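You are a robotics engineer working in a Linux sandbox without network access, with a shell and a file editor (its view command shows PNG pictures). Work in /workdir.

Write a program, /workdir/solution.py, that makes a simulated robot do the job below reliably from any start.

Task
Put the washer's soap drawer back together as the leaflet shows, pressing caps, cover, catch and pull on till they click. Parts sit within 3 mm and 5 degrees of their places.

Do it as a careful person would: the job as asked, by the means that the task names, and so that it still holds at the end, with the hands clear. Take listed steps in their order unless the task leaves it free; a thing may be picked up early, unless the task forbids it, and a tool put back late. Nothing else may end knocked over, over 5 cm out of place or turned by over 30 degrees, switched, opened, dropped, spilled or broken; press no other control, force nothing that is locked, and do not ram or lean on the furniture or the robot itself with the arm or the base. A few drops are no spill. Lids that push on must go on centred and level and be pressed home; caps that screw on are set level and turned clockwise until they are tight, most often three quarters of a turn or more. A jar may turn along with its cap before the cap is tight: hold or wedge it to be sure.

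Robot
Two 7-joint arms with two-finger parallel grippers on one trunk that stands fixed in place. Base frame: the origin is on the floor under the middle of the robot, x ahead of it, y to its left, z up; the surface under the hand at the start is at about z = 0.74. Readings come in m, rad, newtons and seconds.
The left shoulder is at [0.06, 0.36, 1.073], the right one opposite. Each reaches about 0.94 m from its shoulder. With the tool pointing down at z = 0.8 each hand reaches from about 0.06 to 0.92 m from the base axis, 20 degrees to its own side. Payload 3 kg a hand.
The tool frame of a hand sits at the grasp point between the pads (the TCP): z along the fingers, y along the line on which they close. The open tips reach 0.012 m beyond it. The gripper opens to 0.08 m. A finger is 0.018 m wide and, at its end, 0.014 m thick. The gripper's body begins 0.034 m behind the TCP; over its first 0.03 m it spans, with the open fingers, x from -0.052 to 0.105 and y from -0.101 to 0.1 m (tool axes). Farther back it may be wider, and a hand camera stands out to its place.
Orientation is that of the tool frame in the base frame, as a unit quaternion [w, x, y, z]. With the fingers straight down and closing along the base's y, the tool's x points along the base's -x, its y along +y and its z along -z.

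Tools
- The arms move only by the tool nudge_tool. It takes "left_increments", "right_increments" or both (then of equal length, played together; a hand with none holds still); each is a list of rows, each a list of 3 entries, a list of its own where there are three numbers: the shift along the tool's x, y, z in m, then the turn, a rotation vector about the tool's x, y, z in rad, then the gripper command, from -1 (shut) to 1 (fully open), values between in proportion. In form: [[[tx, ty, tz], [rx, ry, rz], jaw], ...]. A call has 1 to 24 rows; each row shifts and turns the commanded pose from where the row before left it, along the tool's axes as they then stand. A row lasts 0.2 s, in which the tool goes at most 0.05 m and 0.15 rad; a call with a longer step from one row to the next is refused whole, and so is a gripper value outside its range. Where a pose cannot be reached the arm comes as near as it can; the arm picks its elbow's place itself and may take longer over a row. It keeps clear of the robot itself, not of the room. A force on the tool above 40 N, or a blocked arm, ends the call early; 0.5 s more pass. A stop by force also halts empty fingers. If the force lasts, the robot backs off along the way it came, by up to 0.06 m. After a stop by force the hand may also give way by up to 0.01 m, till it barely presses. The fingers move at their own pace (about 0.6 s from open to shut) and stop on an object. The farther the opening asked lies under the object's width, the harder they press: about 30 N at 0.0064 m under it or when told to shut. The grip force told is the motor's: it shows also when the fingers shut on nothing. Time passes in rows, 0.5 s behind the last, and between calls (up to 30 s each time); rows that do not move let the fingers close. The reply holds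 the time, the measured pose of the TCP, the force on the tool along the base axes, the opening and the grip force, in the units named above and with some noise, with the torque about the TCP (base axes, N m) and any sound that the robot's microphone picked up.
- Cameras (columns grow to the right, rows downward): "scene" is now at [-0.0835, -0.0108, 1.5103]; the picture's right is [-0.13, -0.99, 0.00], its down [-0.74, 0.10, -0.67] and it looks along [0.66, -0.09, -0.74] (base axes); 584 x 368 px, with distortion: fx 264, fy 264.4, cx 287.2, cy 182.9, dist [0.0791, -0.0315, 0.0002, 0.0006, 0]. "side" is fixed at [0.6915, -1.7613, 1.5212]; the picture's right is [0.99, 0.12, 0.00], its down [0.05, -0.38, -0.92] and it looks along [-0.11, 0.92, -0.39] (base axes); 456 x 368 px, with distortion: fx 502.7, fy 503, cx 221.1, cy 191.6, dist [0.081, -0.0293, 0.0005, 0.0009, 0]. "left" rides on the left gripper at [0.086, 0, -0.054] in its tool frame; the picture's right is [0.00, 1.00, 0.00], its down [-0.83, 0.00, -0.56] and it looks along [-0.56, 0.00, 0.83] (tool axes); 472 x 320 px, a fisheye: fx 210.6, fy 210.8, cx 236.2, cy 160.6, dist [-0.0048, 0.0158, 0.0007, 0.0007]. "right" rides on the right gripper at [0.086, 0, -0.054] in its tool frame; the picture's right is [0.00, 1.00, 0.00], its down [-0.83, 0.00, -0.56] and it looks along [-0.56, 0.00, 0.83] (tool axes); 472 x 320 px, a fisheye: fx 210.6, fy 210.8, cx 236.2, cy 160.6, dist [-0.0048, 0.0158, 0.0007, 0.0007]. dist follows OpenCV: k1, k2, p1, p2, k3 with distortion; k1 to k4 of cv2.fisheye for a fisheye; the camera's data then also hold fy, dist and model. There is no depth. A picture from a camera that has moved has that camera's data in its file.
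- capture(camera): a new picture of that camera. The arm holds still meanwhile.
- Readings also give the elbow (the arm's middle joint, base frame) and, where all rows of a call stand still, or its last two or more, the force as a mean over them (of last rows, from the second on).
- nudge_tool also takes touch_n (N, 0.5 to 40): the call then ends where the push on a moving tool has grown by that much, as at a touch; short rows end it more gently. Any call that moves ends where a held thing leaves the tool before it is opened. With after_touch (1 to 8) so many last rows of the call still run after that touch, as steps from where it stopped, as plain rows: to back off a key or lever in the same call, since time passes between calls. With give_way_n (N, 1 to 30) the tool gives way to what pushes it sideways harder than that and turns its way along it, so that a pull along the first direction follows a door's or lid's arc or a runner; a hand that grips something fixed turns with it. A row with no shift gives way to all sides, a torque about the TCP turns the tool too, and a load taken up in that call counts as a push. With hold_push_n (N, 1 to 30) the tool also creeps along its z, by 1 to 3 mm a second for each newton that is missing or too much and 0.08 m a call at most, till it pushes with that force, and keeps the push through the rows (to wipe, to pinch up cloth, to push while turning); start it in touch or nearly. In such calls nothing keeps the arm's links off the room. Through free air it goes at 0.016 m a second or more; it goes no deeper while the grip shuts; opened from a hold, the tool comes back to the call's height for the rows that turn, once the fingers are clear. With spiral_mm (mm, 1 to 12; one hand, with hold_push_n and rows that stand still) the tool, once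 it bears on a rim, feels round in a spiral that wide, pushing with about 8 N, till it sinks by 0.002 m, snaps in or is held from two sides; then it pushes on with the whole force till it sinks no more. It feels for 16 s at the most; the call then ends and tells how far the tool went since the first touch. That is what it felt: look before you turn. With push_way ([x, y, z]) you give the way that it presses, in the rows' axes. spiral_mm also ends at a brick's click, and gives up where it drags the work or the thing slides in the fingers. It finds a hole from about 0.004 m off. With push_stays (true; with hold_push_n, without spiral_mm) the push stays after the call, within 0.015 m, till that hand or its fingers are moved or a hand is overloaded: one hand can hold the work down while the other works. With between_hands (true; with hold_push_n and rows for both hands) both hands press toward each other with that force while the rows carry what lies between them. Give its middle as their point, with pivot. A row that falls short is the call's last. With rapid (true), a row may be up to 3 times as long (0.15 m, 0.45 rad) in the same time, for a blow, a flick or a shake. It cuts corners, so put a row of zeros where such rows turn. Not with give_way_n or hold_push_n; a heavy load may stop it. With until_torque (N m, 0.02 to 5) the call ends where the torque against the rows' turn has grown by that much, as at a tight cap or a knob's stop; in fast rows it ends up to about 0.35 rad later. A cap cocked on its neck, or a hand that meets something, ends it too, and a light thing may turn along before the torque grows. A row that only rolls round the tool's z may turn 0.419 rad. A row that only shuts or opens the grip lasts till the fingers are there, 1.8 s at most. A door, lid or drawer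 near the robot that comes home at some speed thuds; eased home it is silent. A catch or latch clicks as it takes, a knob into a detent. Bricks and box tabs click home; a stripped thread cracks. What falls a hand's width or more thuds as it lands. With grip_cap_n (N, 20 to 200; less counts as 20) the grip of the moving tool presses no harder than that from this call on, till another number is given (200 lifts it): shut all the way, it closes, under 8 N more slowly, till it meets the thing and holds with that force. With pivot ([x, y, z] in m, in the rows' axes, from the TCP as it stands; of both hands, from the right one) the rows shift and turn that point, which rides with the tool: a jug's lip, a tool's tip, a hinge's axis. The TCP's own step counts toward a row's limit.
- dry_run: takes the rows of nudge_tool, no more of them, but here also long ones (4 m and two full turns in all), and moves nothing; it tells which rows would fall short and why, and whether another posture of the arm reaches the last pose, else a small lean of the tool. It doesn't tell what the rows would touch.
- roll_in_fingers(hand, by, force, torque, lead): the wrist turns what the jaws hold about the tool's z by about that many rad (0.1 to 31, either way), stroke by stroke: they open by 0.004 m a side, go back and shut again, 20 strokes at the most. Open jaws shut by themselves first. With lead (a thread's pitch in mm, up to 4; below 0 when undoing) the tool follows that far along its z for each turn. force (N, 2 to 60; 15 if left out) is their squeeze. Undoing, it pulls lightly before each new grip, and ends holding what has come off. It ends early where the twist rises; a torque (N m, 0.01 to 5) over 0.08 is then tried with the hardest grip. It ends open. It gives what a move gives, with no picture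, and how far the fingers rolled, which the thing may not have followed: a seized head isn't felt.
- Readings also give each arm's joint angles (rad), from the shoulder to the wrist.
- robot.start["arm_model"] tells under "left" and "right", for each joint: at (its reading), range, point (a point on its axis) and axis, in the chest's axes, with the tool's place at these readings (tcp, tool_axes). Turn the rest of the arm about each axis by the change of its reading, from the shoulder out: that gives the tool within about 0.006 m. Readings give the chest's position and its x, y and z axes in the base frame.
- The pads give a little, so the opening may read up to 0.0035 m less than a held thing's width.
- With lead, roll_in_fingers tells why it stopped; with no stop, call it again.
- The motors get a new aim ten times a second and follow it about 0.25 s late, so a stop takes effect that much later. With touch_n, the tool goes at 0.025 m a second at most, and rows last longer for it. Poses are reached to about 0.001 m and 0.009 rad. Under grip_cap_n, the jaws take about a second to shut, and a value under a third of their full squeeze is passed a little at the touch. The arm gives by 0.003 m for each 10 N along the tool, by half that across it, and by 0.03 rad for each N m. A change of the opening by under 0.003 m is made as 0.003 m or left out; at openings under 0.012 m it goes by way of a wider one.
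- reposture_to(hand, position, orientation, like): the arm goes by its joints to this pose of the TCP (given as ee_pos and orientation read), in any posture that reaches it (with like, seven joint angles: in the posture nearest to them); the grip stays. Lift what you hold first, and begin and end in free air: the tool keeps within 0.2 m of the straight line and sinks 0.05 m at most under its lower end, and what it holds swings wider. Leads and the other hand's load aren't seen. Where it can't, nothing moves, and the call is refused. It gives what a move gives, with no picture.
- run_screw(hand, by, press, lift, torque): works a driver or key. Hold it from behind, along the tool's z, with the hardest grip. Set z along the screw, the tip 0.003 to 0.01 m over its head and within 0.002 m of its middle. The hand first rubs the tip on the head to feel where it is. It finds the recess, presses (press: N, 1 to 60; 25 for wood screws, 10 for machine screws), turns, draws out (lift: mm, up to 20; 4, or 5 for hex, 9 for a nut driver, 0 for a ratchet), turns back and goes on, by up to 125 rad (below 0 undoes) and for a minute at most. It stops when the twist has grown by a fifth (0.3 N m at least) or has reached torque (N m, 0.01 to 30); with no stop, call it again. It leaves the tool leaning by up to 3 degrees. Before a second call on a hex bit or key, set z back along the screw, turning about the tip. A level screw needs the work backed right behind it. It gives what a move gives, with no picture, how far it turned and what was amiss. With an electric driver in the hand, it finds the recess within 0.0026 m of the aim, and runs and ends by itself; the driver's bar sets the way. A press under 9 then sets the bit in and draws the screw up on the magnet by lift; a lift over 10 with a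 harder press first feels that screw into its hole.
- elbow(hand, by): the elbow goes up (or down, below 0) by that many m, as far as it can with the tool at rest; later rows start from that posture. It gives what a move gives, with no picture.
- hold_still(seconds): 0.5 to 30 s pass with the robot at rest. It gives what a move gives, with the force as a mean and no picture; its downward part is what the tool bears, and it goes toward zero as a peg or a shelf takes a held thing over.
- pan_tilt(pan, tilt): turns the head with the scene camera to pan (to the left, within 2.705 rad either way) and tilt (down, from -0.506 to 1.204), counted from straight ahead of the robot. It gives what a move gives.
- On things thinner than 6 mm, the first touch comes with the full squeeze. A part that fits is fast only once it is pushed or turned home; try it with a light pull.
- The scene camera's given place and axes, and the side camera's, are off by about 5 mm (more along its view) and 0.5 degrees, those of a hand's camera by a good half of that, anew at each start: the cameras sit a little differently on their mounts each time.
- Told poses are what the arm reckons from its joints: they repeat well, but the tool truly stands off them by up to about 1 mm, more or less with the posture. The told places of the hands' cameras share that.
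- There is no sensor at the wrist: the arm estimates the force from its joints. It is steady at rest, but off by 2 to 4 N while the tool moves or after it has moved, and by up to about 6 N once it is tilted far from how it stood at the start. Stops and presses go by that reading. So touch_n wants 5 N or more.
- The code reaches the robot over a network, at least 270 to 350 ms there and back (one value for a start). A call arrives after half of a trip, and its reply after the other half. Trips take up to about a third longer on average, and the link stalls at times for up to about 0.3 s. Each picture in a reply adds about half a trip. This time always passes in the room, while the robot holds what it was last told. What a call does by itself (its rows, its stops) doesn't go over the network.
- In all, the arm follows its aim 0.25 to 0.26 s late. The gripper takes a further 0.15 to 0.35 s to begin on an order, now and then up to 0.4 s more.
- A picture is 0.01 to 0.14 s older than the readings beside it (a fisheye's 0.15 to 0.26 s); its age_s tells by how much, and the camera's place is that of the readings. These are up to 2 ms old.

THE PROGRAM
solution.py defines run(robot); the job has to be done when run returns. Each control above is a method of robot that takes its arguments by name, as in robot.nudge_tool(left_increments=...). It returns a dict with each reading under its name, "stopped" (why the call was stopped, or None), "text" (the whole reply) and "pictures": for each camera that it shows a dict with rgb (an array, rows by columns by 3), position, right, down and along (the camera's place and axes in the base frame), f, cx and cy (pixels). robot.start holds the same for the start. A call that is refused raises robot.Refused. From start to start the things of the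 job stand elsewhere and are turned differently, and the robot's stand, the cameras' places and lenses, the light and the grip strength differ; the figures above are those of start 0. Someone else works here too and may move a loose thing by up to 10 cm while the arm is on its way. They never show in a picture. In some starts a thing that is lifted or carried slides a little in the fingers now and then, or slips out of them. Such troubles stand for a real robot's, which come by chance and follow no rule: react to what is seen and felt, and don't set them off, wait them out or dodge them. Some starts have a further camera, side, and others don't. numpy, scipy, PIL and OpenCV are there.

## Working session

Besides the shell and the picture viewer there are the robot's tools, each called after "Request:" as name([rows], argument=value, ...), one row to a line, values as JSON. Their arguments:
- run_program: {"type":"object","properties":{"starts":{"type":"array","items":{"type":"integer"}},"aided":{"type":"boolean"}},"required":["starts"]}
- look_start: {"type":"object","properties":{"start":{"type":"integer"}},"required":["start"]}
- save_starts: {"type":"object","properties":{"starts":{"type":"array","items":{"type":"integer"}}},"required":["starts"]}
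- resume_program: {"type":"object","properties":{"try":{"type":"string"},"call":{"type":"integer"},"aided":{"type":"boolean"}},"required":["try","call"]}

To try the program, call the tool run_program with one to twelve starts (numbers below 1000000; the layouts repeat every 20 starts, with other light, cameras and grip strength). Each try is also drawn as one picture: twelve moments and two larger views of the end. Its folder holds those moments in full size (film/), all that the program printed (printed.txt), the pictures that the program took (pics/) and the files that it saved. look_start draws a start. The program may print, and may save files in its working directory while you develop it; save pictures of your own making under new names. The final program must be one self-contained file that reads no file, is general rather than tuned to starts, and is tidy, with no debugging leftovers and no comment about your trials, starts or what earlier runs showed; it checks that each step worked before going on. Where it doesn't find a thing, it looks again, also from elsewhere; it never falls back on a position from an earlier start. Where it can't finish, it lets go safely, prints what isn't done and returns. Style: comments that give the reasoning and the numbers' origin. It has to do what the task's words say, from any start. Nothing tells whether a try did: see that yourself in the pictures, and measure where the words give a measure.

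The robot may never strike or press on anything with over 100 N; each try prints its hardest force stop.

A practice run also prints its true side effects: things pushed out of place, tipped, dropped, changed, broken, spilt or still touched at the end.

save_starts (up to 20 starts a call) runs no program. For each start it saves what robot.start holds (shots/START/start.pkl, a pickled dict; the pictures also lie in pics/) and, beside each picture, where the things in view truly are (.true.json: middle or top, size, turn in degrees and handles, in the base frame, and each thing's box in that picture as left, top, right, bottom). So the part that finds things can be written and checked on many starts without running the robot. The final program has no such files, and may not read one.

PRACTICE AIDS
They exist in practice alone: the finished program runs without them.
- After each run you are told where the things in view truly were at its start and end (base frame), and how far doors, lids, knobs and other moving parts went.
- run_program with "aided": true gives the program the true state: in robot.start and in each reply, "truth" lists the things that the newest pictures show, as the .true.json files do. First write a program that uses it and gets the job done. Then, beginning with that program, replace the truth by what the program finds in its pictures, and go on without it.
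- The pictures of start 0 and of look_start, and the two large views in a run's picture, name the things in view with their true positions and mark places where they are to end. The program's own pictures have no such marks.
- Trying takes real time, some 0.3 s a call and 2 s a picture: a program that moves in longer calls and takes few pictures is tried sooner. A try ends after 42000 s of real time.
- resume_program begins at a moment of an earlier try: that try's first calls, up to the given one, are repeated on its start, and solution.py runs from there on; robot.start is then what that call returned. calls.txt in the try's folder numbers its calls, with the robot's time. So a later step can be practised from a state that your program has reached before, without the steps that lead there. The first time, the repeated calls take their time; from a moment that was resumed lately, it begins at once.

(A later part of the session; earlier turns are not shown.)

```bash
cd /workdir && cat src/j_job.py
```

```text
# ----------------------------------------------------------------------------
# The job.
# ----------------------------------------------------------------------------

HOVER = 62 * MM             # a part's foot waits 10 mm over the body's rim, where both cameras see it
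STAND_OFF = 6 * MM          # there the pull hangs beside the panel's face, and keeps this far from it
PRESS = 25                  # N: the hardest push fit; with the stop's delay it stays under the 40 N limit
# A part is pressed in the middle of its top; the insert on its partition, and the pull 7 mm
# farther from the panel's face, which leaves room for the fingers (mm).
PRESS_AT = {"insert": (20.1, 0, 37), "pull": (7, 0, 20)}
# The seats forgive about 1 mm. Round the aim, four more tries are made at this radius (mm) and turn.
PECKS = ((1.2, 0), (1.4, 45), (2.4, 0), (2.4, 45))
ROUNDS = 20                 # carries, looks and fresh starts that one part may take


class Job:
    def __init__(self, robot):
        self.robot, self.hands = robot, Hands(robot)
        self.eyes, self.things = Eyes(self.hands), self.hands.things
        self.unsure = True                  # whether the table has to be surveyed before going on
        self.home, self.presses = False, 0  # whether the part has clicked, or was felt to be right down
        self.mishaps = 0                    # since the part was last taken up or placed
        self.losses = 0                     # surveys that have not found it
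        self.placed = False                 # whether it was last let go at its seat

    # -- taking and letting go -------------------------------------------------

    def close_on(self, hand, name, grip, grasp):
        """Shuts the fingers; False, with them open again, if they do not hold the part's width."""
        hands = self.hands
        hands.jaws(hand, 0)
        if -min(4.5 * MM, grip.width / 2) < hands.opening(hand) - grip.width < 2.5 * MM:      # the pads give 3.5 mm
            hands.held[hand] = Load(name, grip, squared(grip, grasp))
            return True
        hands.jaws(hand, grip.opening)
        return False

    def pick(self, name, grip):
        hands, hand = self.hands, grip.hand
        tool = grip.start @ grip.approach
        tips = fingers(WIDEST).lowest(tool)
        above = apply(grip.start, shape_of(name).corners)[:, 2].max() + 15 * MM - tips
        hands.travel(hand, raised(tool, max(above, hands.table + CRUISE - tips)))
        hands.jaws(hand, grip.opening)
        if hands.feel(hand, raised(tool, above)):
            raise Trouble("the fingers met something")
        part = Guess(name, grip.start, KNOWN)
        self.eyes.fit([part], [hands.picture(hand)], reaches=(6, 4, 3, 2, 2))
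        if part.found.sum() < DIM * (part.sought.sum() - 20):
            raise Trouble(f"the {kind(name)} has been moved")
        tool = part.T @ grip.approach
        hands.line(hand, raised(tool, above))
        # Something as flat as a plate is taken with the fingertips just clear of the table, by feel.
        grazing = hands.height(hand, tool) < 2.5 * MM
        left = hands.sink(hand, tool, 8 * MM, 3 * MM * grazing)
        if left > 3 * MM:
            raise Trouble("the fingers met something")
        if grazing:
            hands.lift(hand, 0.5 * MM)
        if not self.close_on(hand, name, grip, grip.grasp if grip.askew else inv(part.T) @ hands.tool(hand)):
            raise Trouble("the grasp missed")
        del self.things[name]
        hands.lift(hand, 0.03)

    def release(self, hand, T):
        hands, load = self.hands, self.hands.held[hand]
        hands.held[hand], self.things[load.name] = None, T
        hands.jaws(hand, max(load.grip.width + 6 * MM, NARROWEST))
        hands.rise(hand)

    def put_down(self, carry):
        hands, hand = self.hands, carry.grip.hand
        tool = carry.end @ carry.grip.grasp
        hands.travel(hand, raised(tool, CRUISE))
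        if hands.sink(hand, tool, 8 * MM, 6 * MM, touch=5) > 20 * MM and self.mishaps < 3:
            raise Trouble("the place is taken")
        self.release(hand, carry.end)

    def hand_over(self, carry):
        hands, giver, taker = self.hands, carry.grip.hand, carry.taker.hand

        def meeting(back):
            return hands.tool(giver) @ inv(hands.held[giver].grasp) @ carry.taker.grasp @ shift(z=-back)

        hands.travel(giver, carry.end @ carry.grip.grasp)
        hands.jaws(taker, carry.taker.opening)
        hands.go(taker, meeting(0.1))
        leaving = taker
        try:
            hands.line(taker, meeting(0.045))
            pictures = [hands.picture(hand) for hand in (giver, taker)]
            self.eyes.in_fingers(giver, pictures, slack=(0.2, 2))
            part = Guess(carry.name, hands.tool(giver) @ inv(hands.held[giver].grasp), (2, 2, 2, 1, 1, 1))
            self.eyes.fit([part], pictures, reaches=(5, 3, 2, 2), slack=[2, 0.2])
            tool = part.T @ carry.taker.grasp
            hands.line(taker, tool @ shift(z=-0.035))
            if hands.feel(taker, tool) or not self.close_on(taker, carry.name, carry.taker, carry.taker.grasp):
                raise Trouble("the other hand missed the part")
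            leaving, hands.held[giver] = giver, None
            hands.jaws(giver, carry.grip.width + 20 * MM)
        finally:
            hands.line(leaving, hands.tool(leaving) @ shift(z=-0.1))
        hands.rise(giver)
        hands.park(giver)

    # -- fitting ---------------------------------------------------------------

    def align(self, carry):
        """Holds a part over its seat, going by two cameras that see both it and the body.

        Gives the part's pose at the seat.
        """
        hands, eyes, name, hand = self.hands, self.eyes, carry.name, carry.grip.hand
        base = SEATS[name].base
        place = inv(self.things[base]) @ carry.end

        def waiting():
            end = self.things[base] @ shift(x=STAND_OFF * (name == "pull")) @ place
            return raised(end, hands.table + HOVER - end[2, 3])

        def approach():
            if hands.feel(hand, waiting() @ hands.held[hand].grasp, touch=8):
                raise Trouble("something is in the way")

        hands.travel(hand, raised(waiting() @ hands.held[hand].grasp, 30 * MM))
        picture = hands.picture(hand)
        eyes.in_fingers(hand, [picture])
        eyes.locate_body([picture])
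        hands.travel(hand, raised(waiting() @ hands.held[hand].grasp, 25 * MM))
        approach()
        # The hand's own camera shows least well what lies along its view: the other looks across it.
        across = heading_of(hands.tool(hand)[:3, 1])
        way = eyes.watch(other(hand), name, waiting(), lambda heading: 2 * np.sin(heading - across) ** 2)
        for _ in range(3):
            eyes.relate(hand, base, [hands.picture(h) for h in (hand, other(hand))[:1 + bool(way)]])
            if farthest(name, hands.tool(hand) @ inv(hands.held[hand].grasp), waiting()) < 2 * MM:
                break
            approach()
        if way:
            hands.follow(other(hand), way[::-1])
        return self.things[base] @ place

    def enter(self, name, hand, end, offsets):
        """Lowers a part toward its seat, aimed off by one offset after the other, till it goes in.

        Gives the height that is left, or None. A part that stops midway has swung in the fingers.
        """
        hands, travel = self.hands, SEATS[name].travel * MM
        tool, clicks, left = end @ hands.held[hand].grasp, hands.clicks, travel + 1 * MM
        for offset in offsets:
            aim = shift(*end[:3, :3] @ offset) @ tool
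            if offset.any():
                hands.lift(hand, 4 * MM)
                hands.line(hand, raised(aim, left + 4 * MM))
            left = hands.sink(hand, aim, left + 1 * MM, 4 * MM, touch=7, speed=0.015)
            if left < np.clip(0.6 * travel, 5 * MM, 11 * MM) or hands.clicks > clicks:
                return left
            if left < travel - 6 * MM:
                break
        hands.line(hand, raised(hands.tool(hand), hands.table + HOVER - end[2, 3] - left), 0.03)
        return None

    def insert(self, carry):
        """Puts a part into its seat. Where it stands on an edge, it feels round for the way in."""
        hands, name, hand = self.hands, carry.name, carry.grip.hand
        for radius, first in PECKS:
            end, clicks = self.align(carry), hands.clicks
            if name == "pull":
                tool = end @ hands.held[hand].grasp
                hands.feel(hand, raised(tool, hands.tool(hand)[2, 3] - tool[2, 3]), speed=0.015)
                hands.sink(hand, tool, 1 * MM, speed=0.015)
                self.placed, self.mishaps = True, 0
                return self.release(hand, seat_of(self.things, name))
            ring = [radius * MM * turn(z=(first + heading) * DEG)[:3, 0] for heading in (90, 270, 0, 180)]
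            left = self.enter(name, hand, end, [np.zeros(3), *ring])
            if left is not None:
                if kind(name) in CLICKING and hands.clicks == clicks:
                    hands.feel(hand, raised(hands.tool(hand), -left - 12 * MM), PRESS, 0.01)
                self.home = hands.clicks > clicks if kind(name) in CLICKING else left < 2.5 * MM
                self.placed, self.mishaps = True, 0
                return self.release(hand, end)
            carry = carry._replace(end=end)
        raise Trouble("the part does not go in")

    def press(self, name):
        """Presses a part home with the tips of the shut fingers."""
        hands, seat = self.hands, seat_of(self.things, name)
        top = np.array(PRESS_AT.get(name, (0, 0, shape_of(name).hi[2] / MM))) * MM + (0, 0, TIP)
        spot = apply(raised(seat, off_seat(self.things, name).up), top)
        tools = np.array([shift(*spot) @ turn(z=heading_of(seat[:3, 0]) + yaw * DEG) @ DOWN for yaw in range(0, 360, 30)])
        relief, planner = hands.relief(**{name: None}), Planner(hands, name)
        room = np.minimum(relief.clearance(fingers(0), tools, 1), relief.clearance(PALM, tools, 5))
        efforts = np.array([planner.efforts(hand, tools, room > 3 * MM) for hand in HANDS])
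        if not np.isfinite(efforts).any():
            raise Trouble("no room to press")
        side, i = np.unravel_index(np.argmin(efforts), efforts.shape)
        hand, clicks = HANDS[side], hands.clicks
        hands.travel(hand, raised(tools[i], CRUISE - hands.height(hand, tools[i])))
        hands.jaws(hand, 0)
        if hands.sink(hand, tools[i], 5 * MM, 6 * MM) < -5 * MM and hands.clicks == clicks:
            self.placed = False
            raise Trouble("there is nothing to press")
        clicking = kind(name) in CLICKING
        hands.feel(hand, raised(hands.tool(hand), -20 * MM), PRESS + 2 * self.presses if clicking else 12, 0.01)
        self.home = hands.clicks > clicks if clicking else (hands.tool(hand)[2, 3] - apply(seat, top)[2]) < 2.5 * MM
        self.presses += 1
        hands.rise(hand)

    def carry_on(self, name, load):
        """The next carry for a part that is in a hand. After two mishaps with it, it is laid down."""
        planner, grips = Planner(self.hands, load.name), [load.grip._replace(askew=False)]
        carry = load.name == name and self.mishaps < 2 and planner.toward_seat(grips)
        carry = carry or planner.aside([load.grip._replace(grasp=load.grasp)])
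        if not carry:
            raise Trouble("nowhere to put the part")
        return carry

    def advance(self, name):
        """Does the next thing that a part needs; True once it is seen to sit in its place."""
        hands, eyes = self.hands, self.eyes
        load = next((load for load in hands.held.values() if load), None)
        if load:
            carry = self.carry_on(name, load)
        else:
            if not eyes.inspect(name, self.placed):
                eyes.inspect(name, self.placed)
            near, up, angle = off_seat(self.things, name)
            if near:
                # A click may have gone unheard: then the part stays right down under hard presses.
                if (self.home and up < 5 * MM and angle < 7 * DEG) or (self.presses >= 2 and up < 1.5 * MM):
                    eyes.fit_in(name)
                    return True
                if self.presses < 3:
                    self.press(name)
                    return False
            elif self.placed and not self.mishaps:
                raise Trouble("the part is not seen in its seat")           # a second look, before it is pulled at
            carry = next_carry(hands, name, [n for n in SEATS if n in self.things and n not in eyes.fitted])
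            self.placed, self.home, self.presses, self.mishaps = False, False, 0, 0
            self.pick(carry.name, carry.grip)
        {"seat": self.insert, "table": self.put_down, "pass": self.hand_over}[carry.goal](carry)
        return False

    def look_round(self, name):
        """Surveys the table. A part that is not on it is sought by turns at its seat and where it was."""
        self.eyes.survey()
        self.unsure = False
        if name not in self.things:
            seat = seat_of(self.things, name)
            leads = [seat, *(T for T in self.eyes.missed.get(name, ()) if not among(name, T, [seat]))]
            self.things[name], self.losses = leads[self.losses % len(leads)], self.losses + 1

    def fit_part(self, name):
        self.placed, self.home, self.presses, self.losses, self.hands.whim = False, False, 0, 0, 0
        for _ in range(ROUNDS):
            try:
                for hand in HANDS:
                    self.hands.rise(hand)
                if self.unsure and not any(self.hands.held.values()):       # a part is not swung about on high
                    self.look_round(name)
                if self.advance(name):
                    return True
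            except Slip:
                pass
            except (Trouble, self.robot.Refused):
                self.unsure, self.mishaps = True, self.mishaps + 1
                self.hands.whim += 1
        return False

    def finish(self):
        """Lays down what is still held and takes the hands away."""
        hands = self.hands
        for hand in sorted(HANDS, key=lambda hand: not hands.held[hand]):
            for self.mishaps in range(5):
                try:
                    hands.rise(hand)
                    if hands.held[hand]:
                        self.put_down(self.carry_on(None, hands.held[hand]))
                    hands.park(hand)
                    break
                except (Trouble, self.robot.Refused):
                    hands.whim += 1
            else:
                print(f"The {hand} hand could not be put away.")


def run(robot):
    job = Job(robot)
    for step, name in enumerate(SEATS):
        if not job.fit_part(name):
            print(f"Not fitted: {', '.join(list(SEATS)[step:])}.")
            break
    job.finish()
```

```bash
cd /workdir && cat src/f_move.py src/e_arm.py
```

```text
# ----------------------------------------------------------------------------
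# Moving the hands through what is known of the room.
# ----------------------------------------------------------------------------

ROW = 0.2                   # seconds
FAR = 30 * MM               # more room between the arms than this is not told apart
EASE = 0.06                 # rad that a planned posture keeps from the joints' ends
CRUISE = 85 * MM            # over the tallest part (71 mm), wherever it may have been moved to

# A part in a hand: the grip that was planned, and the tool's pose in the part's frame as last seen.
Load = namedtuple("Load", "name grip grasp")


class Trouble(Exception):
    """Something did not go as planned: look round and take the step up again."""


class Slip(Trouble):
    """A part has fallen. It is sought where it fell before the whole table is."""


def other(hand):
    return HANDS[hand == "left"]


@lru_cache(3)
def relief_of(things, table):
    return Relief([(shape_of(name), np.reshape(T, (4, 4))) for name, T in things], table)


class Hands:
    """Both arms, what they hold, and the things that they have to keep clear of."""

    def __init__(self, robot):
        self.robot, self.state = robot, robot.start
        chest = pose(self.state["chest position"], np.array(self.state["chest axes"]).T)
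        self.arms = {hand: Arm(self.state["arm_model"][hand], chest) for hand in HANDS}
        self.asked = dict.fromkeys(HANDS, WIDEST)
        self.held = dict.fromkeys(HANDS)
        self.things = {}                # poses of what stands in the room
        self.table = 0.74               # as the task tells it, until the body has been measured
        self.mounts = {hand: np.eye(4) for hand in HANDS}
        self.clicks = 0
        self.chance = np.random.default_rng(0)
        self.whim = 0                   # plans that have failed for the present part

    def tool(self, hand):
        w, *xyz = self.state[hand + "_orientation"]
        return pose(self.state[hand + "_ee_pos"], Rotation.from_quat([*xyz, w]).as_matrix())

    def joints(self, hand):
        return np.array(self.state[hand + "_joint angles"])

    def opening(self, hand):
        return self.state[hand + "_opening"]

    def picture(self, hand):
        shot = self.robot.capture(camera=hand)["pictures"][hand]
        picture = Picture(shot, hand, self.mounts)
        picture.hands = [(CHIN, picture.tool), (fingers(self.opening(hand)), picture.tool),
                         *self.solids(other(hand), self.tool(other(hand)))[:2]]
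        picture.loads = {load.name: self.tool(side) @ inv(load.grasp) for side, load in self.held.items() if load}
        return picture

    def home(self, hand):
        """High up beside the arm's own shoulder, out of the other arm's way."""
        return shift(0.42, 1.6 * self.arms[hand].shoulder[1], self.table + 0.28) @ DOWN

    # -- room ----------------------------------------------------------------

    def relief(self, **changed):
        """The relief of the things, with some of them elsewhere or (None) gone."""
        things = {**self.things, **changed}
        return relief_of(tuple((name, tuple(T.flat)) for name, T in things.items() if T is not None), self.table)

    def solids(self, hand, T):
        """The shapes and poses of a hand with what it holds, for one pose of the tool or many."""
        load = self.held[hand]
        return [(PALM, T), (fingers(self.opening(hand)), T)] + (
            [(shape_of(load.name), T @ inv(load.grasp))] if load else [])

    def height(self, hand, T):
        return min(shape.lowest(B) for shape, B in self.solids(hand, T)) - self.table

    def clearance(self, hand, poses, margin):
        relief = self.relief()
        return np.min([relief.clearance(shape, B, margin) for shape, B in self.solids(hand, np.array(poses))], 0)

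    def link_room(self, hand, postures):
        """The gap between the arm's links and the table or the leaflet at each posture."""
        balls = self.arms[hand].balls(postures)
        gaps = balls[..., 2] - self.table
        if "leaflet" in self.things:
            own = apply(inv(self.things["leaflet"]), balls.reshape(-1, 3))
            gaps = np.minimum(gaps, SHAPES["leaflet"].distance(own).reshape(gaps.shape))
        return gaps.min(1) - LINK

    def stance(self, hand, q=None, T=None):
        """The balls of an arm and the solids of its hand, as they stand or at another posture."""
        if q is None:
            q, T = self.joints(hand), self.tool(hand)
        return self.arms[hand].balls(q)[0], self.solids(hand, T)

    @staticmethod
    def arm_room(one, two):
        """The least gap between two arms, given by their stances."""
        gaps = [np.linalg.norm(one[0][:, None] - two[0], axis=2).min() - 2 * LINK]
        for (_, solids), (balls, _) in ((one, two), (two, one)):
            gaps += [shape.distance(apply(inv(T), balls)).min() - LINK for shape, T in solids]
        return min(gaps + [gap(a, A, b, B, FAR) for a, A in one[1] for b, B in two[1]])

    # -- moves ---------------------------------------------------------------

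    def rows(self, hand, steps):
        jaw = float(np.clip(2 * self.asked[hand] / WIDEST - 1, -1, 1))
        return [[[float(v) for v in step[:3]], [float(v) for v in step[3:]], jaw] for step in steps]

    def heed(self, hand, reply):
        """Takes in the reply to a move; True if the move was stopped."""
        self.state = reply
        self.clicks += "snap" in str(reply.get("heard"))
        lost = "left the tool" in str(reply["stopped"])
        for side, load in self.held.items():
            if load and (self.opening(side) < 0.4 * load.grip.width or (lost and side == hand)):
                T = self.tool(side) @ inv(load.grasp)
                fall = self.relief().clearance(shape_of(load.name), T[None], 0)[0]
                self.held[side], self.things[load.name] = None, raised(T, -max(fall, 0))
                raise Slip("the part slipped out of the fingers")
        return bool(reply["stopped"])

    def play(self, hand, steps, **guard):
        """Sends steps as rows; True if the robot stopped before their end."""
        rows = self.rows(hand, steps)
        return any(self.heed(hand, self.robot.nudge_tool(**{hand + "_increments": rows[first:first + 24]}, **guard))
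                   for first in range(0, len(rows), 24))

    def steps(self, poses, speed):
        """Even steps through the poses; the turn's pace goes with the speed (m/s)."""
        spin = min(0.14, 5 * speed * ROW)
        spans = [apart(A, B) for A, B in zip(poses, poses[1:])]
        marks = np.cumsum([0] + [max(far / (speed * ROW), angle / spin, 1e-6) for far, angle in spans])
        at = np.interp(np.linspace(0, marks[-1], int(marks[-1]) + 2), marks, np.arange(len(poses)))
        legs = np.minimum(at.astype(int), len(poses) - 2)
        path = [between(poses[leg], poses[leg + 1], a - leg) for leg, a in zip(legs, at)]
        return [step_between(A, B) for A, B in zip(path, path[1:])]

    def line(self, hand, goal, speed=0.06):
        if self.play(hand, self.steps([self.tool(hand), goal], speed)):
            raise Trouble("the hand was stopped")

    def feel(self, hand, goal, touch=6, speed=0.025):
        """Goes straight toward a pose; True if the hand met something (touch, in N) on the way."""
        return self.play(hand, self.steps([self.tool(hand), goal], speed), touch_n=touch)

    def sink(self, hand, goal, entry, beyond=0.0, touch=6, speed=0.025):
        """Goes down through a pose till it is beyond it or meets something; gives the height left.

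        Friction in the joints leaves the hand up to 1 mm off after a change of direction. So it is
        aimed anew at the upright line through the goal, down to the height entry.
        """
        heights = *np.linspace(self.tool(hand)[2, 3] - goal[2, 3], entry, 3)[1:], -beyond
        for height, pace in zip(heights, (speed, speed, 0.015)):
            if self.feel(hand, raised(goal, height), touch, pace):
                break
        return self.tool(hand)[2, 3] - goal[2, 3]

    def lift(self, hand, by):
        self.line(hand, raised(self.tool(hand), by))

    def jaws(self, hand, opening):
        self.asked[hand] = min(opening, WIDEST)
        self.play(hand, [np.zeros(6)])

    def rise(self, hand):
        """Takes the hand straight up into free air; there an empty one opens, to clear the view."""
        lacking = CRUISE - self.height(hand, self.tool(hand))
        if lacking > 10 * MM:
            self.lift(hand, lacking)
        if not self.held[hand] and self.asked[hand] < WIDEST:
            self.jaws(hand, WIDEST)

    def ways(self, hand, goal, detours):
        """Paths to a pose as (postures, poses, their middle part), the plainest first.

        A path goes straight up, across and straight down. Across, it follows even turns of the
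        joints, which keeps them in range: directly, by way of home, or by a posture drawn at random.
        """
        arm, start = self.arms[hand], self.tool(hand)
        (q_start, q_goal, q_home), rooms = arm.solve([start, goal, self.home(hand)])
        # The arm's elbow drifts sideways; even turns from there would swing the hand high up.
        if rooms[0] < 0 or abs(q_start[6] - self.joints(hand)[6]) > 2:
            q_start = self.joints(hand)
        shares, strays = self.chance.random((detours, 1)), self.chance.normal(0, 0.35, (detours, 7)) * (np.arange(7) != 2)
        drawn = np.clip(q_start + shares * (q_goal - q_start) + strays, *(arm.range + (EASE, -EASE)).T)
        levels = (CRUISE, 0.14, 0.22, 0.32)
        for vias, level in [*product(([], [q_home]), levels), *(([q], CRUISE) for q in drawn)]:
            up, down = ([raised(T, z) for z in np.linspace(0, max(0, level - self.height(hand, T)), 8)]
                        for T in (start, goal))
            q_up, _ = arm.solve(up, q_start)
            q_down, room = arm.solve(down[::-1], q_goal)
            if room.min() >= 0:
                stops = [q_up[-1], *vias, q_down[0]]
                q = np.vstack([np.linspace(a, b, 3 + int(np.abs(b - a).max() / 0.04))[1:]
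                               for a, b in zip(stops, stops[1:])])
                across = list(arm.frames(q)[0])
                yield np.vstack([q_up, q, q_down]), up + across + down[::-1], across

    def allowed(self, hand, poses):
        """The robot keeps its arms apart by margins of its own, so it is asked about each path."""
        some = [poses[i] for i in np.linspace(0, len(poses) - 1, 21).astype(int)]
        rows = self.rows(hand, [step_between(A, B) for A, B in zip(some, some[1:])])
        return "would meet" not in self.robot.dry_run(**{hand + "_increments": rows})["text"]

    def clear_way(self, hand, goal, detours=0):
        """The first path that keeps 12 mm from the things and 25 mm from the other arm.

        Where one of its ends is tighter than that, the path may be as tight.
        """
        others = self.stance(other(hand))
        for postures, poses, across in self.ways(hand, goal, detours):
            links = self.link_room(hand, postures)
            if self.clearance(hand, across, 12).min() < 10 * MM or links.min() < min(links[0], links[-1], 0.015) - MM:
                continue
            ends = [self.arm_room(self.stance(hand, postures[i], poses[i]), others) for i in (0, -1)]
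            if ends[1] > 0 and all(self.arm_room(self.stance(hand, q, T), others) > min(*ends, 25 * MM) - 2 * MM
                                   for q, T in zip(postures, poses)) and self.allowed(hand, poses):
                return poses
        return None

    def follow(self, hand, poses):
        """Goes along a path. An elbow that has sunk on the way is raised, or joints would run out."""
        if self.play(hand, self.steps(poses, 0.15 if self.held[hand] else 0.2)):
            raise Trouble("the hand was stopped on its way")
        arm = self.arms[hand]
        sunk = arm.frames(arm.solve(poses[-1])[0])[1][0, 3, 2] - self.state[hand + "_elbow"][2]
        if sunk > 0.09:
            self.heed(hand, self.robot.elbow(hand=hand, by=float(sunk)))
        if apart(self.tool(hand), poses[-1])[0] > 5 * MM:
            self.line(hand, poses[-1])
            if apart(self.tool(hand), poses[-1])[0] > 5 * MM:
                raise Trouble("the hand fell short of its goal")

    def go(self, hand, goal):
        poses = self.clear_way(hand, goal, detours=150)
        if poses is None:
            raise Trouble("no clear way")
        self.follow(hand, poses)

    def park(self, hand):
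        if apart(self.tool(hand), self.home(hand))[0] > 0.02:
            self.go(hand, self.home(hand))

    def travel(self, hand, goal):
        """Goes to a pose through free air, after the other hand has made way."""
        self.park(other(hand))
        self.go(hand, goal)


# ----------------------------------------------------------------------------
# The hands' shape and the arms' kinematics.
# ----------------------------------------------------------------------------

DOWN = turn(y=np.pi)                        # the fingers point straight down
LENS = pose((0.086, 0, -0.054), np.array([[0, 1, 0], [-0.8268, 0, -0.5625], [-0.5625, 0, 0.8268]]).T)
TIP = 12 * MM                               # the fingers reach this far beyond the TCP
PAD = 3.5 * MM                              # the middle of the pads lies this far beyond it
WIDEST = 80 * MM
NARROWEST = 13 * MM                         # to less than this the jaws open by way of a wider gap
LINK = 75 * MM                              # the radius of the arm's links

# The palm, the box on its back, the camera on its stalk, and the wrist with its knob.
PALM = Shape([Prism([(-34, -19), (-34, 19), (-100, 32), (-100, -32)], -102, 102, 1, False),
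              box(-55, -25, -17, 17, -81, -42, drawn=False),
              Prism([(-72, 25), (-90, 25), (-46, 94), (-56, 108), (-68, 114), (-84, 100)], -14, 14, 1, False),
              box(-46, 46, -46, 46, -210, -100, 30, False), box(-28, 28, -87, 87, -160, -105, 20, False)],
             mesh=10 * MM)
CHIN = Shape(PALM.prisms[:1], mesh=10 * MM)        # what a hand's own camera sees of it


@lru_cache(None)
def fingers_at(half):
    """Both fingers, half mm from the middle: 14 mm thick at the pads, 26 mm farther back."""
    pad = [(0, 12), (14, 12), (14, -5), (0, -5)]
    shank = [(3, -5), (14, -5), (26, -22), (26, -35), (3, -35)]
    return Shape([Prism([(side * (half + y), z) for y, z in outline], -wide, wide, 0, False)
                  for side in (-1, 1) for outline, wide in ((pad, 9), (shank, 10.5))], mesh=3 * MM)


def fingers(opening):
    return fingers_at(round(opening / MM) / 2)


def viewpoint(target, heading, slope, distance, aside=0.0):
    """The tool's pose whose camera sees the target along a heading and down by a slope."""
    eye = target - distance * (turn(z=heading) @ turn(y=slope))[:3, 0]
    T = turn(z=heading + aside) @ turn(y=slope - np.arcsin(LENS[2, 2])) @ DOWN
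    return shift(*(eye - T[:3, :3] @ LENS[:3, 3])) @ T


class Arm:
    """Kinematics from robot.start["arm_model"], for many postures at once."""

    STRETCHED = 0.55        # the elbow's reading where the arm is all but straight

    def __init__(self, model, chest):
        self.at, self.range = np.array(model["at"]), np.array(model["range"])
        self.points, self.axes = apply(chest, model["point"]), unit(np.array(model["axis"]) @ chest[:3, :3].T)
        axes = Rotation.from_matrix(np.array(model["tool_axes"]).T).as_matrix()
        self.tool = chest @ pose(model["tcp"], axes)
        self.range[3, 0] = self.STRETCHED
        self.shoulder = self.points[0]

    def frames(self, q):
        """The tool's poses and the joints' points and axes at postures q (n x 7)."""
        R, t = np.tile(np.eye(3), (len(q), 1, 1)), np.zeros((len(q), 3))
        points, axes = [], []
        for point, axis, angle in zip(self.points, self.axes, (q - self.at).T):
            points.append(R @ point + t)
            axes.append(R @ axis)
            K = np.cross(np.eye(3), axis)
            R = R @ (np.eye(3) + np.sin(angle)[:, None, None] * K + (1 - np.cos(angle))[:, None, None] * K @ K)
            t = points[-1] - R @ point
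        T = np.tile(np.eye(4), (len(q), 1, 1))
        T[:, :3, :3], T[:, :3, 3] = R, t
        return T @ self.tool, np.stack(points, 1), np.stack(axes, 1)

    def solve(self, targets, seed=None):
        """Postures with the elbow up for these poses, and the room (rad) left to the joints' ends.

        The room is below 0 where a pose is out of reach.
        """
        targets = np.asarray(targets).reshape(-1, 4, 4)
        q = np.tile(self.at if seed is None else seed, (len(targets), 1))
        if seed is None:
            out, now = targets[:, :2, 3] - self.shoulder[:2], self.tool[:2, 3] - self.shoulder[:2]
            q[:, 0] += self.axes[0, 2] * (heading_of(out.T) - heading_of(now))
            T, _, axes = self.frames(q)
            D = np.swapaxes(T[:, :3, :3], 1, 2) @ targets[:, :3, :3]
            roll = np.arctan2(D[:, 1, 0] - D[:, 0, 1], D[:, 0, 0] + D[:, 1, 1])
            q[:, 6] += roll * np.sum(axes[:, 6] * T[:, :3, 2], 1)
        for damping in np.r_[np.full(12, 1e-2), np.full(12, 1e-3), np.full(4, 1e-5)]:
            T, points, axes = self.frames(q)
            twist = Rotation.from_matrix(targets[:, :3, :3] @ np.swapaxes(T[:, :3, :3], 1, 2)).as_rotvec()
            miss = np.c_[targets[:, :3, 3] - T[:, :3, 3], 0.3 * twist]
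            J = np.concatenate([np.cross(axes, T[:, None, :3, 3] - points), 0.3 * axes], 2)
            wish = -q * [0, 0, 0.3, 0, 0, 0, 0] * (damping > 1e-4)
            rest = miss - np.einsum("njk,nj->nk", J, wish)
            square = np.swapaxes(J, 1, 2) @ J + damping * np.eye(6)
            q += np.clip(wish + (J @ np.linalg.solve(square, rest[..., None]))[..., 0], -0.4, 0.4)
            q[:, :6] = np.clip(q[:, :6], *self.range[:6].T)
        if seed is None:
            q[:, 6] = self.range[6].mean() + wrap(q[:, 6] - self.range[6].mean())
        room = np.minimum(q - self.range[:, 0], self.range[:, 1] - q).min(1)
        return q, np.where(np.linalg.norm(miss, axis=1) < 1 * MM, room, -1)

    def balls(self, q):
        """Middles of balls of radius LINK that fill the upper arm, the forearm and the wrist."""
        _, points, axes = self.frames(np.reshape(q, (-1, 7)))
        shoulder, elbow, wrist = points[:, 0], points[:, 3], points[:, 4]
        last = points[:, 6] + axes[:, 6] * np.sum((wrist - points[:, 6]) * axes[:, 6], 1)[:, None]
        return np.concatenate([np.linspace(shoulder, elbow, 4, endpoint=False, axis=1),
                               np.linspace(elbow, wrist, 7, axis=1), last[:, None]], 1)
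```

```bash
cd /workdir && cat src/i_look.py
```

```text
# ----------------------------------------------------------------------------
# Looking: where the things are, and how a part lies in the fingers.
# ----------------------------------------------------------------------------

# How far a pose may be off: along x, y and z in mm, then round them in degrees.
FLAT = (15, 15, 1.5, 0.2, 0.2, 10)
LOOSE = (15, 15, 4, 3, 3, 10)
FREE = (15, 15, 15, 20, 20, 20)
KNOWN = (3, 3, 0.6, 0.6, 0.6, 3)
LEVEL = (4, 4, 0.4, 0.04, 0.04, 3)          # the body stands flat on the table
SEATED = (1.5, 1.5, 0.1, 0.05, 0.05, 0.5)
IN_HAND = (4, 0.5, 4, 0.7, 6, 0.7)          # between the pads a part slides and swings, no more

TABLE = ((0.25, -0.8), (0.98, 0.8))         # the part of the table that the hands can reach
LEAFLET_AT = 1.15                           # how far ahead the leaflet may stand
MOVED = 0.12                                # how far someone may have moved a thing, and a bit
# Shares of a thing's edges. A dim part between the fingers shows a good third of them, a part in the
# body over half, and one that lies in the open 0.7 and more.
DIM, SEEN, SURE, PLAIN = 0.25, 0.42, 0.55, 0.68

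# Large things come first, so that they account for their edges before the small ones are sought.
SEARCH_ORDER = ("leaflet", "body", "rack", "panel", "insert", "cover", "green", "gate", "catch",
                "cap1", "cap2", "divider", "pull")

# From where the cameras survey the table, 0.3 m over it: the views overlap by more than half.
OUTLOOKS = {"left": ((0.42, 0.44), (0.65, 0.44), (0.65, 0.15), (0.42, 0.15)),
            "right": ((0.42, -0.48), (0.65, -0.48), (0.65, -0.16), (0.42, -0.16))}

# A pose that pictures speak for: the share of its edges that they show, and how much edge that is.
Sighting = namedtuple("Sighting", "merit amount T")
NOTHING = Sighting(0, 0, None)


def best_of(sightings):
    """The share counts most. But a tub fits the outline of one upside down too, and shows more."""
    return max(sightings, key=lambda sighting: sighting.merit ** 3 * sighting.amount, default=NOTHING)


def among(name, T, poses):
    return any(np.linalg.norm(middle_of(name, T) - middle_of(name, B)) < 0.03 for B in poses)


class Eyes:
    """Keeps the poses of the things up to date."""

    def __init__(self, hands):
        self.hands, self.things = hands, hands.things
        self.fitted = {}                    # poses in the body's frame of the parts that are in it
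        self.facing = None                  # which way the body points, once that is certain
        self.missed = {}                    # for a part, the poses at which a close look did not find it
        self.surveys = 0

    @property
    def aside(self):
        """0, 1 and -1 by turns: after each survey the things are looked at from other places."""
        return (-1, 0, 1)[self.surveys % 3]

    def with_parts(self, name, T):
        return {name: T, **{part: T @ place for part, place in self.fitted.items() if name == "body"}}

    def note(self, name, T):
        self.things.update(self.with_parts(name, T))

    def fit_in(self, name):
        """Notes a part as fitted. It sits level on its seat, but with some play to the sides."""
        seat = seat_of(self.things, name)
        twin = min(self.things[name] @ twins(name), key=lambda twin: apart(twin, seat)[1])
        self.fitted[name] = inv(self.things["body"]) @ nudged(seat, step_between(seat, twin) * [1, 1, 0, 0, 0, 1])
        self.note("body", self.things["body"])

    # -- reading pictures ------------------------------------------------------

    def fit(self, guesses, pictures, **how):
        things, names = dict(self.things), [guess.name for guess in guesses]
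        for guess in guesses:
            things.update(self.with_parts(guess.name, guess.T))
        adjust(guesses, pictures, [solids_of({**things, **p.loads}, names) + p.hands for p in pictures], **how)

    def judge(self, name, T, pictures, spread=FLAT, wary=True):
        """Fits a thing, starting at T, to the four nearest pictures.

        A freer pose always fits a little better, so it has to fit clearly better. To the wary, an
        edge that another thing accounts for is no evidence.
        """
        middle, corners = middle_of(name, T), apply(T, shape_of(name).corners)
        near = [(np.linalg.norm(p.camera[:3, 3] - middle), i) for i, p in enumerate(pictures)]
        near = sorted([(far, i) for far, i in near if pictures[i].inside(pictures[i].project(middle))]
                      or [(far, i) for far, i in near if pictures[i].inside(pictures[i].project(corners)).any()])[:4]
        if not near:
            return NOTHING
        guess, pictures = Guess(name, T, spread), [pictures[i] for _, i in near]
        self.fit([guess], pictures, reaches=(3, 2, 2, 2) if spread is KNOWN else (10, 7, 5, 3, 2, 2),
                 slack=[0.6] * len(near))
        others = {n: B for n, B in self.things.items() if n not in self.with_parts(name, T)}
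        found, sought = 0, 15
        for picture, (edge_marks, weights) in zip(pictures, guess.edges):
            own = ~picture.claimed(edge_marks, others if wary else {})
            found, sought = found + weights[own].sum(), sought + np.where(own, 1, 0.3).sum()
        merit = found / sought + socket_evidence(name, guess.T, pictures, solids_of(others))
        merit += {KNOWN: 0.04, FLAT: 0, LOOSE: -0.04, FREE: -0.05}[spread]
        return Sighting(merit, np.mean(guess.sought * [far for far, _ in near]), guess.T)

    def search(self, name, pictures, area, count, enough, shunned=()):
        """Tries the ways in which a thing may lie on the table or stand in the rack, the usual first."""
        relief = self.hands.relief(**dict.fromkeys(self.with_parts(name, np.eye(4))))
        racked = [shift(z=SHAPES["rack"].hi[2])] if name in ("green", "gate") else []
        best = NOTHING
        for rest in racked + rests(kind(name)):
            tries = proposals(name, raised(rest, self.hands.table), pictures, area, relief, count)
            tries = [T for T in tries if not among(name, T, shunned)]
            if name == "body" and self.facing is not None:
                tries = [T for T in tries if T[:3, 0] @ self.facing > 0]
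            best = best_of([best] + [self.judge(name, T, pictures) for T in tries])
            if best.merit > enough:
                break
        if best.T is None:
            return best
        # An edge is easily taken for its neighbour, so the fit is tried from 7 mm to each side too.
        ways = [way for way in np.r_[best.T.T[:3, :3], -best.T.T[:3, :3]] if abs(way[2]) < 0.7]
        return best_of([best] + [self.judge(name, shift(*7 * MM * way) @ best.T, pictures) for way in ways])

    def recheck(self, name, T, pictures, wary=True):
        """The best fit near a pose."""
        spreads = (KNOWN, FLAT, LOOSE) if name in SEATS else (FLAT,)
        return best_of(self.judge(name, T, pictures, spread, wary) for spread in spreads if T is not None)

    def recognise(self, names, pictures):
        """Finds these things in the pictures: where they were last, or else anywhere on the table."""
        lost = []
        for name in names:
            sighting = self.recheck(name, self.things.get(name), pictures)
            if sighting.merit > SURE:
                self.note(name, sighting.T)
            else:
                lost.append((name, sighting))
                self.things.pop(name, None)
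        for name, sighting in lost:
            area = TABLE if name in SEATS else (TABLE[0], (LEAFLET_AT, TABLE[1][1]))
            sighting = best_of([sighting, self.search(name, pictures, area, 4, SURE, self.missed.get(name, ()))])
            if sighting.merit > SEEN:
                self.note(name, sighting.T)

    def nearby(self, name, pictures, enough):
        """Seeks a thing where it is thought to be, then on the table as far off as it may be moved."""
        best = self.recheck(name, self.things[name], pictures)
        if best.merit < enough:
            middle = middle_of(name, self.things[name])[:2]
            found = self.search(name, pictures, (middle - MOVED, middle + MOVED), 2, np.inf)
            best = best_of([best, found, self.recheck(name, found.T, pictures)])
        return best

    def turned(self, name, T, pictures):
        """The best fit of a part in the same place as at T, but turned another way."""
        return best_of(self.judge(name, T @ likeness, pictures, FREE) for likeness in likenesses(name))

    def fallen(self, name, pictures):
        """Seeks a part in any pose."""
        others = {n: T for n, T in self.things.items() if n != name}
        poses = fallen_poses(name, pictures, others, self.hands.relief(**{name: None}),
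                             middle_of(name, self.things[name]), MOVED)
        return best_of(best_of([self.judge(name, T, pictures, FREE), self.turned(name, T, pictures)]) for T in poses)

    def miss(self, name, why):
        """Gives up a part's pose. Where it is not, no survey is to find it again."""
        if name in SEATS:
            T, missed = self.things.pop(name), self.missed.setdefault(name, [])
            missed += [T] * (not among(name, T, missed))
        raise Trouble(why)

    def accept(self, name, sighting):
        if sighting.merit < SEEN:
            self.miss(name, f"the {kind(name)} is not where it was")
        self.note(name, sighting.T)

    def fit_body(self, T, pictures, slack):
        """Fits the body from several starts near T: its rim's edges, 2.5 mm apart, are easily confused."""
        level, fits = shift(*T[:2, 3], self.hands.table) @ turn(z=heading_of(T[:3, 0])), []
        for x, y in ((0, 0), (3, 0), (-3, 0), (0, 3), (0, -3)):
            body = Guess("body", level @ shift(x * MM, y * MM), LEVEL)
            self.fit([body], pictures, reaches=(5, 3, 2, 2), slack=slack)
            fits.append((body.support - 3 * apart(body.T, level)[0], body, [picture.slip for picture in pictures]))
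        _, body, slips = max(fits, key=lambda fit: fit[0])
        for picture, slip in zip(pictures, slips):
            picture.slip = slip
        return body

    def locate_body(self, pictures):
        """Brings the body's pose up to date, if the pictures should show more than a corner of it."""
        slack = [0.6] * len(pictures)
        fits = [self.fit_body(self.things["body"], pictures, slack)]
        if fits[0].sought.sum() < 120:
            return
        if fits[0].support < PLAIN:
            elsewhere = self.nearby("body", pictures, np.inf).T
            fits += [] if elsewhere is None else [self.fit_body(elsewhere, pictures, slack)]
        self.accept("body", best_of(Sighting(fit.support, fit.sought.sum(), fit.T) for fit in fits))

    def in_fingers(self, hand, pictures, slack=None):
        """Finds how a part lies in the fingers; it may have slid or swung since it was taken."""
        load, tool, tries = self.hands.held[hand], self.hands.tool(hand), []
        was = tool @ inv(squared(load.grip, load.grasp))
        slides = [(0, 0, 0), (0, 6, 0), (6, 0, 0), (-6, 0, 0), (0, 12, 0)]
        for x, z, swing in slides + [(0, z, swing) for swing in (8, -8, 16, -16, 28, -28) for z in (0, 7)]:
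            slide = shift(x * MM, 0, PAD + z * MM) @ turn(y=swing * DEG) @ shift(z=-PAD)
            guess = Guess(load.name, tool @ slide @ inv(tool) @ was, IN_HAND, tool)
            self.fit([guess], pictures, reaches=(10, 7, 5, 3, 2, 2), slack=slack)
            # Between like fits the nearer one wins: each 10 mm cost 0.03.
            tries.append(Sighting(guess.support - 3 * farthest(load.name, guess.T, was), 1, guess.T))
            if best_of(tries).merit > SURE and len(tries) >= len(slides):
                break
        if best_of(tries).merit < DIM:
            raise Trouble(f"the {kind(load.name)} is not seen in the fingers")
        self.hands.held[hand] = load._replace(grasp=inv(best_of(tries).T) @ tool)

    def relate(self, hand, base, pictures):
        """Fits the part in a hand, the body and the part's base in it, all in the same pictures.

        The second camera rides on the other arm, so its place is 2 mm in doubt until the body fixes it.
        """
        hands, tool = self.hands, self.hands.tool(hand)
        body = self.fit_body(self.things["body"], pictures, slack=(0.2, 2))
        self.note("body", body.T)
        pictures[-1].settle()
        self.in_fingers(hand, pictures)
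        load = hands.held[hand]
        guesses = [Guess(load.name, tool @ inv(load.grasp), IN_HAND, tool), Guess("body", body.T, LEVEL)]
        guesses += [Guess(base, self.things[base], SEATED)] * (base != "body")
        self.fit(guesses, pictures, reaches=(5, 3, 2, 2), slack=(0.2, 1))
        if guesses[1].support < SEEN:
            raise Trouble("the body is not where it was")
        for guess in guesses[1:]:
            self.note(guess.name, guess.T)
        hands.held[hand] = load._replace(grasp=inv(guesses[0].T) @ tool)

    # -- going to look ---------------------------------------------------------

    def views(self, hand, name, T, dislike, slopes, distance, screens, asides=(0,)):
        """Free poses from which a hand's camera sees a thing, as (cost, pose, posture), the best first.

        dislike gives the cost of each heading. The lens is wide, so the thing may lie aside.
        """
        hands, shape = self.hands, shape_of(name)
        target, points = apply(T, shape.middle), apply(T, shape.skin[::max(1, len(shape.skin) // 50)])
        options = np.array([(heading, slope * DEG, far, aside * DEG) for heading in np.arange(-180, 180, 15) * DEG
                            for slope in slopes for far in distance + np.array([0, 0.05, 0.1]) for aside in asides])
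        tools = np.array([viewpoint(target, *option) for option in options])
        postures, rooms = hands.arms[hand].solve(tools)
        costs = (dislike(options[:, 0]) + np.abs(options[:, 1] - slopes[0] * DEG) + 8 * options[:, 2]
                 + 0.6 * np.abs(options[:, 3]) + 0.1 * np.abs(postures[:, 6] - hands.joints(hand)[6])
                 + 2 * np.maximum(0, 0.3 - rooms))
        good = np.flatnonzero((rooms > EASE) & (hands.link_room(hand, postures) > 25 * MM)
                              & (hands.clearance(hand, tools, 12) > 15 * MM))
        good = [i for i in good if hands.height(hand, tools[i]) > CRUISE - 10 * MM]
        for i in good:
            eye = (tools[i] @ LENS)[:3, 3]
            hidden = [solid.first_hit(apply(inv(B), eye), apply(inv(B), points)) < 0.99 for solid, B in screens]
            costs[i] += 3 * np.any(hidden, 0).mean()
        return [(costs[i], tools[i], postures[i]) for i in sorted(good, key=lambda i: costs[i])]

    def look(self, name, dislike, slopes, distance, sides=HANDS):
        """A picture of a thing, by the hand that has the better view of it."""
        hands, T = self.hands, self.things[name]
        screens = solids_of(self.things, [name])
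        options = []
        for hand in sides:
            fetching = 0.5 * (apart(hands.tool(hand), hands.home(hand))[0] < 0.02)
            options += [(cost + fetching, hand, tool) for cost, tool, _ in
                        self.views(hand, name, T, dislike, slopes, distance, screens)[:5]]
        for _, hand, tool in sorted(options, key=lambda option: option[0]):
            hands.park(other(hand))
            poses = hands.clear_way(hand, tool)
            if poses:
                hands.follow(hand, poses)
                return hands.picture(hand)
        return self.miss(name, f"no view of the {kind(name)}")

    def watch(self, hand, name, T, dislike):
        """Brings a hand's camera to look at what the other hand holds; gives its way there, or None."""
        hands = self.hands
        others = hands.stance(other(hand))
        screens = solids_of(self.things) + others[1][:2]
        free = (tool for _, tool, q in self.views(hand, name, T, dislike, (30, 40, 22), 0.2, screens, (0, 30, -30))
                if hands.arm_room(hands.stance(hand, q, tool), others) >= FAR)
        for tool in islice(free, 25):
            poses = hands.clear_way(hand, tool)
            if poses:
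                hands.follow(hand, poses)
                return poses
        return None

    def inspect(self, name, placed):
        """Finds a part exactly, from two sides, or from four if it is not plain to see.

        One view is along its z, to tell a cap's ends apart. A part that was placed in its seat
        shares many edges with its neighbours there. False if it was not where the cameras aimed.
        """
        T, far = self.things[name], 0.15 + 0.3 * shape_of(name).size
        along = heading_of(T[:3, 2] if abs(T[2, 2]) < 0.7 else T[:3, 0]) + 15 * DEG * self.aside
        pictures = [self.look(name, lambda heading: 4 * np.sin(heading - along - quarter) ** 2, (50, 65), far)
                    for quarter in (0, np.pi / 2)]
        seated = off_seat(self.things, name).near
        if gap(shape_of(name), T, SHAPES["body"], self.things["body"], 0.05) < 0.05:
            place = inv(self.things["body"]) @ T
            self.locate_body(pictures)          # it is light and may have slid, taking the part along
            self.things[name] = self.things["body"] @ place if seated else T
        best = self.recheck(name, self.things[name], pictures, wary=False) if placed and seated else NOTHING
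        if best.merit < PLAIN:
            best = best_of([best, self.nearby(name, pictures, SURE if seated else np.inf)])
        if best.merit < (SURE if seated else PLAIN):
            for first in [heading_of(picture.camera[:3, 2]) for picture in pictures]:
                pictures.append(self.look(name, lambda heading: np.cos(heading - first), (70, 85, 55), far))
            best = best_of([self.nearby(name, pictures, np.inf), self.fallen(name, pictures)])
        if best.T is not None and not seated:
            best = best_of([best, self.turned(name, best.T, pictures)])
        self.accept(name, best)
        self.missed.pop(name, None)
        return among(name, T, [best.T])

    def calibrate(self):
        """Finds how the cameras sit on the hands: from three sides, the body must be in one place.

        The rim's two edges are easily confused, so the fit is begun from several places. Only its
        stubs and its rail tell the body's ends apart.
        """
        hands = self.hands
        for hand in HANDS:
            out = heading_of(self.things["body"][:3, 3] - hands.arms[hand].shoulder) + 20 * DEG * self.aside
            pictures = [self.look("body", lambda heading: np.abs(wrap(heading - out - side * DEG)), slopes, 0.2, [hand])
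                        for side, slopes in ((-80, (60, 45)), (0, (85, 70, 55)), (80, (60, 45)))]
            self.accept("body", self.nearby("body", pictures, SURE))
            fits = []
            for half, way in product((0, np.pi), np.r_[np.zeros((1, 3)), np.eye(3), -np.eye(3)]):
                hands.mounts[hand] = shift(*way * MOUNT[:3])
                body = Guess("body", self.things["body"] @ turn(z=half), (15, 15, 2, 0.1, 0.1, 10))
                self.fit([body], pictures, reaches=(7, 5, 4, 3, 3, 2, 2), mount=hand)
                unlikely = 0.003 * np.sum((step_between(np.eye(4), hands.mounts[hand]) / MOUNT) ** 2)
                fits.append((body.support - unlikely, np.min(body.found / (body.sought + 1)) - unlikely,
                             body.T, hands.mounts[hand]))
            _, worst, T, mount = max(fits, key=lambda fit: fit[0])
            hands.mounts[hand] = mount if worst > SURE else np.eye(4)
            if worst <= SURE:
                raise Trouble("the views of the body do not agree")
            self.note("body", T)
        hands.table, self.facing = T[2, 3], T[:3, 0]

    def survey(self):
        """Looks the whole table over, each time from other places, and finds all that is loose."""
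        self.surveys += 1
        hands, pictures, aside = self.hands, [], self.aside
        for hand in HANDS:
            hands.park(other(hand))
            for x, y in OUTLOOKS[hand]:
                view = viewpoint(np.array([x, y - 0.08 * aside, hands.table + 0.3]), 25 * DEG * aside, 65 * DEG, 0)
                poses = hands.clear_way(hand, view)
                if poses:
                    hands.follow(hand, poses)
                    pictures.append(hands.picture(hand))
        self.recognise(SEARCH_ORDER[:2], pictures)
        if "body" not in self.things:
            raise Trouble("the body is nowhere to be seen")
        if self.facing is None:
            self.calibrate()
        self.recognise([name for name in SEARCH_ORDER[2:] if name not in self.fitted], pictures)
```

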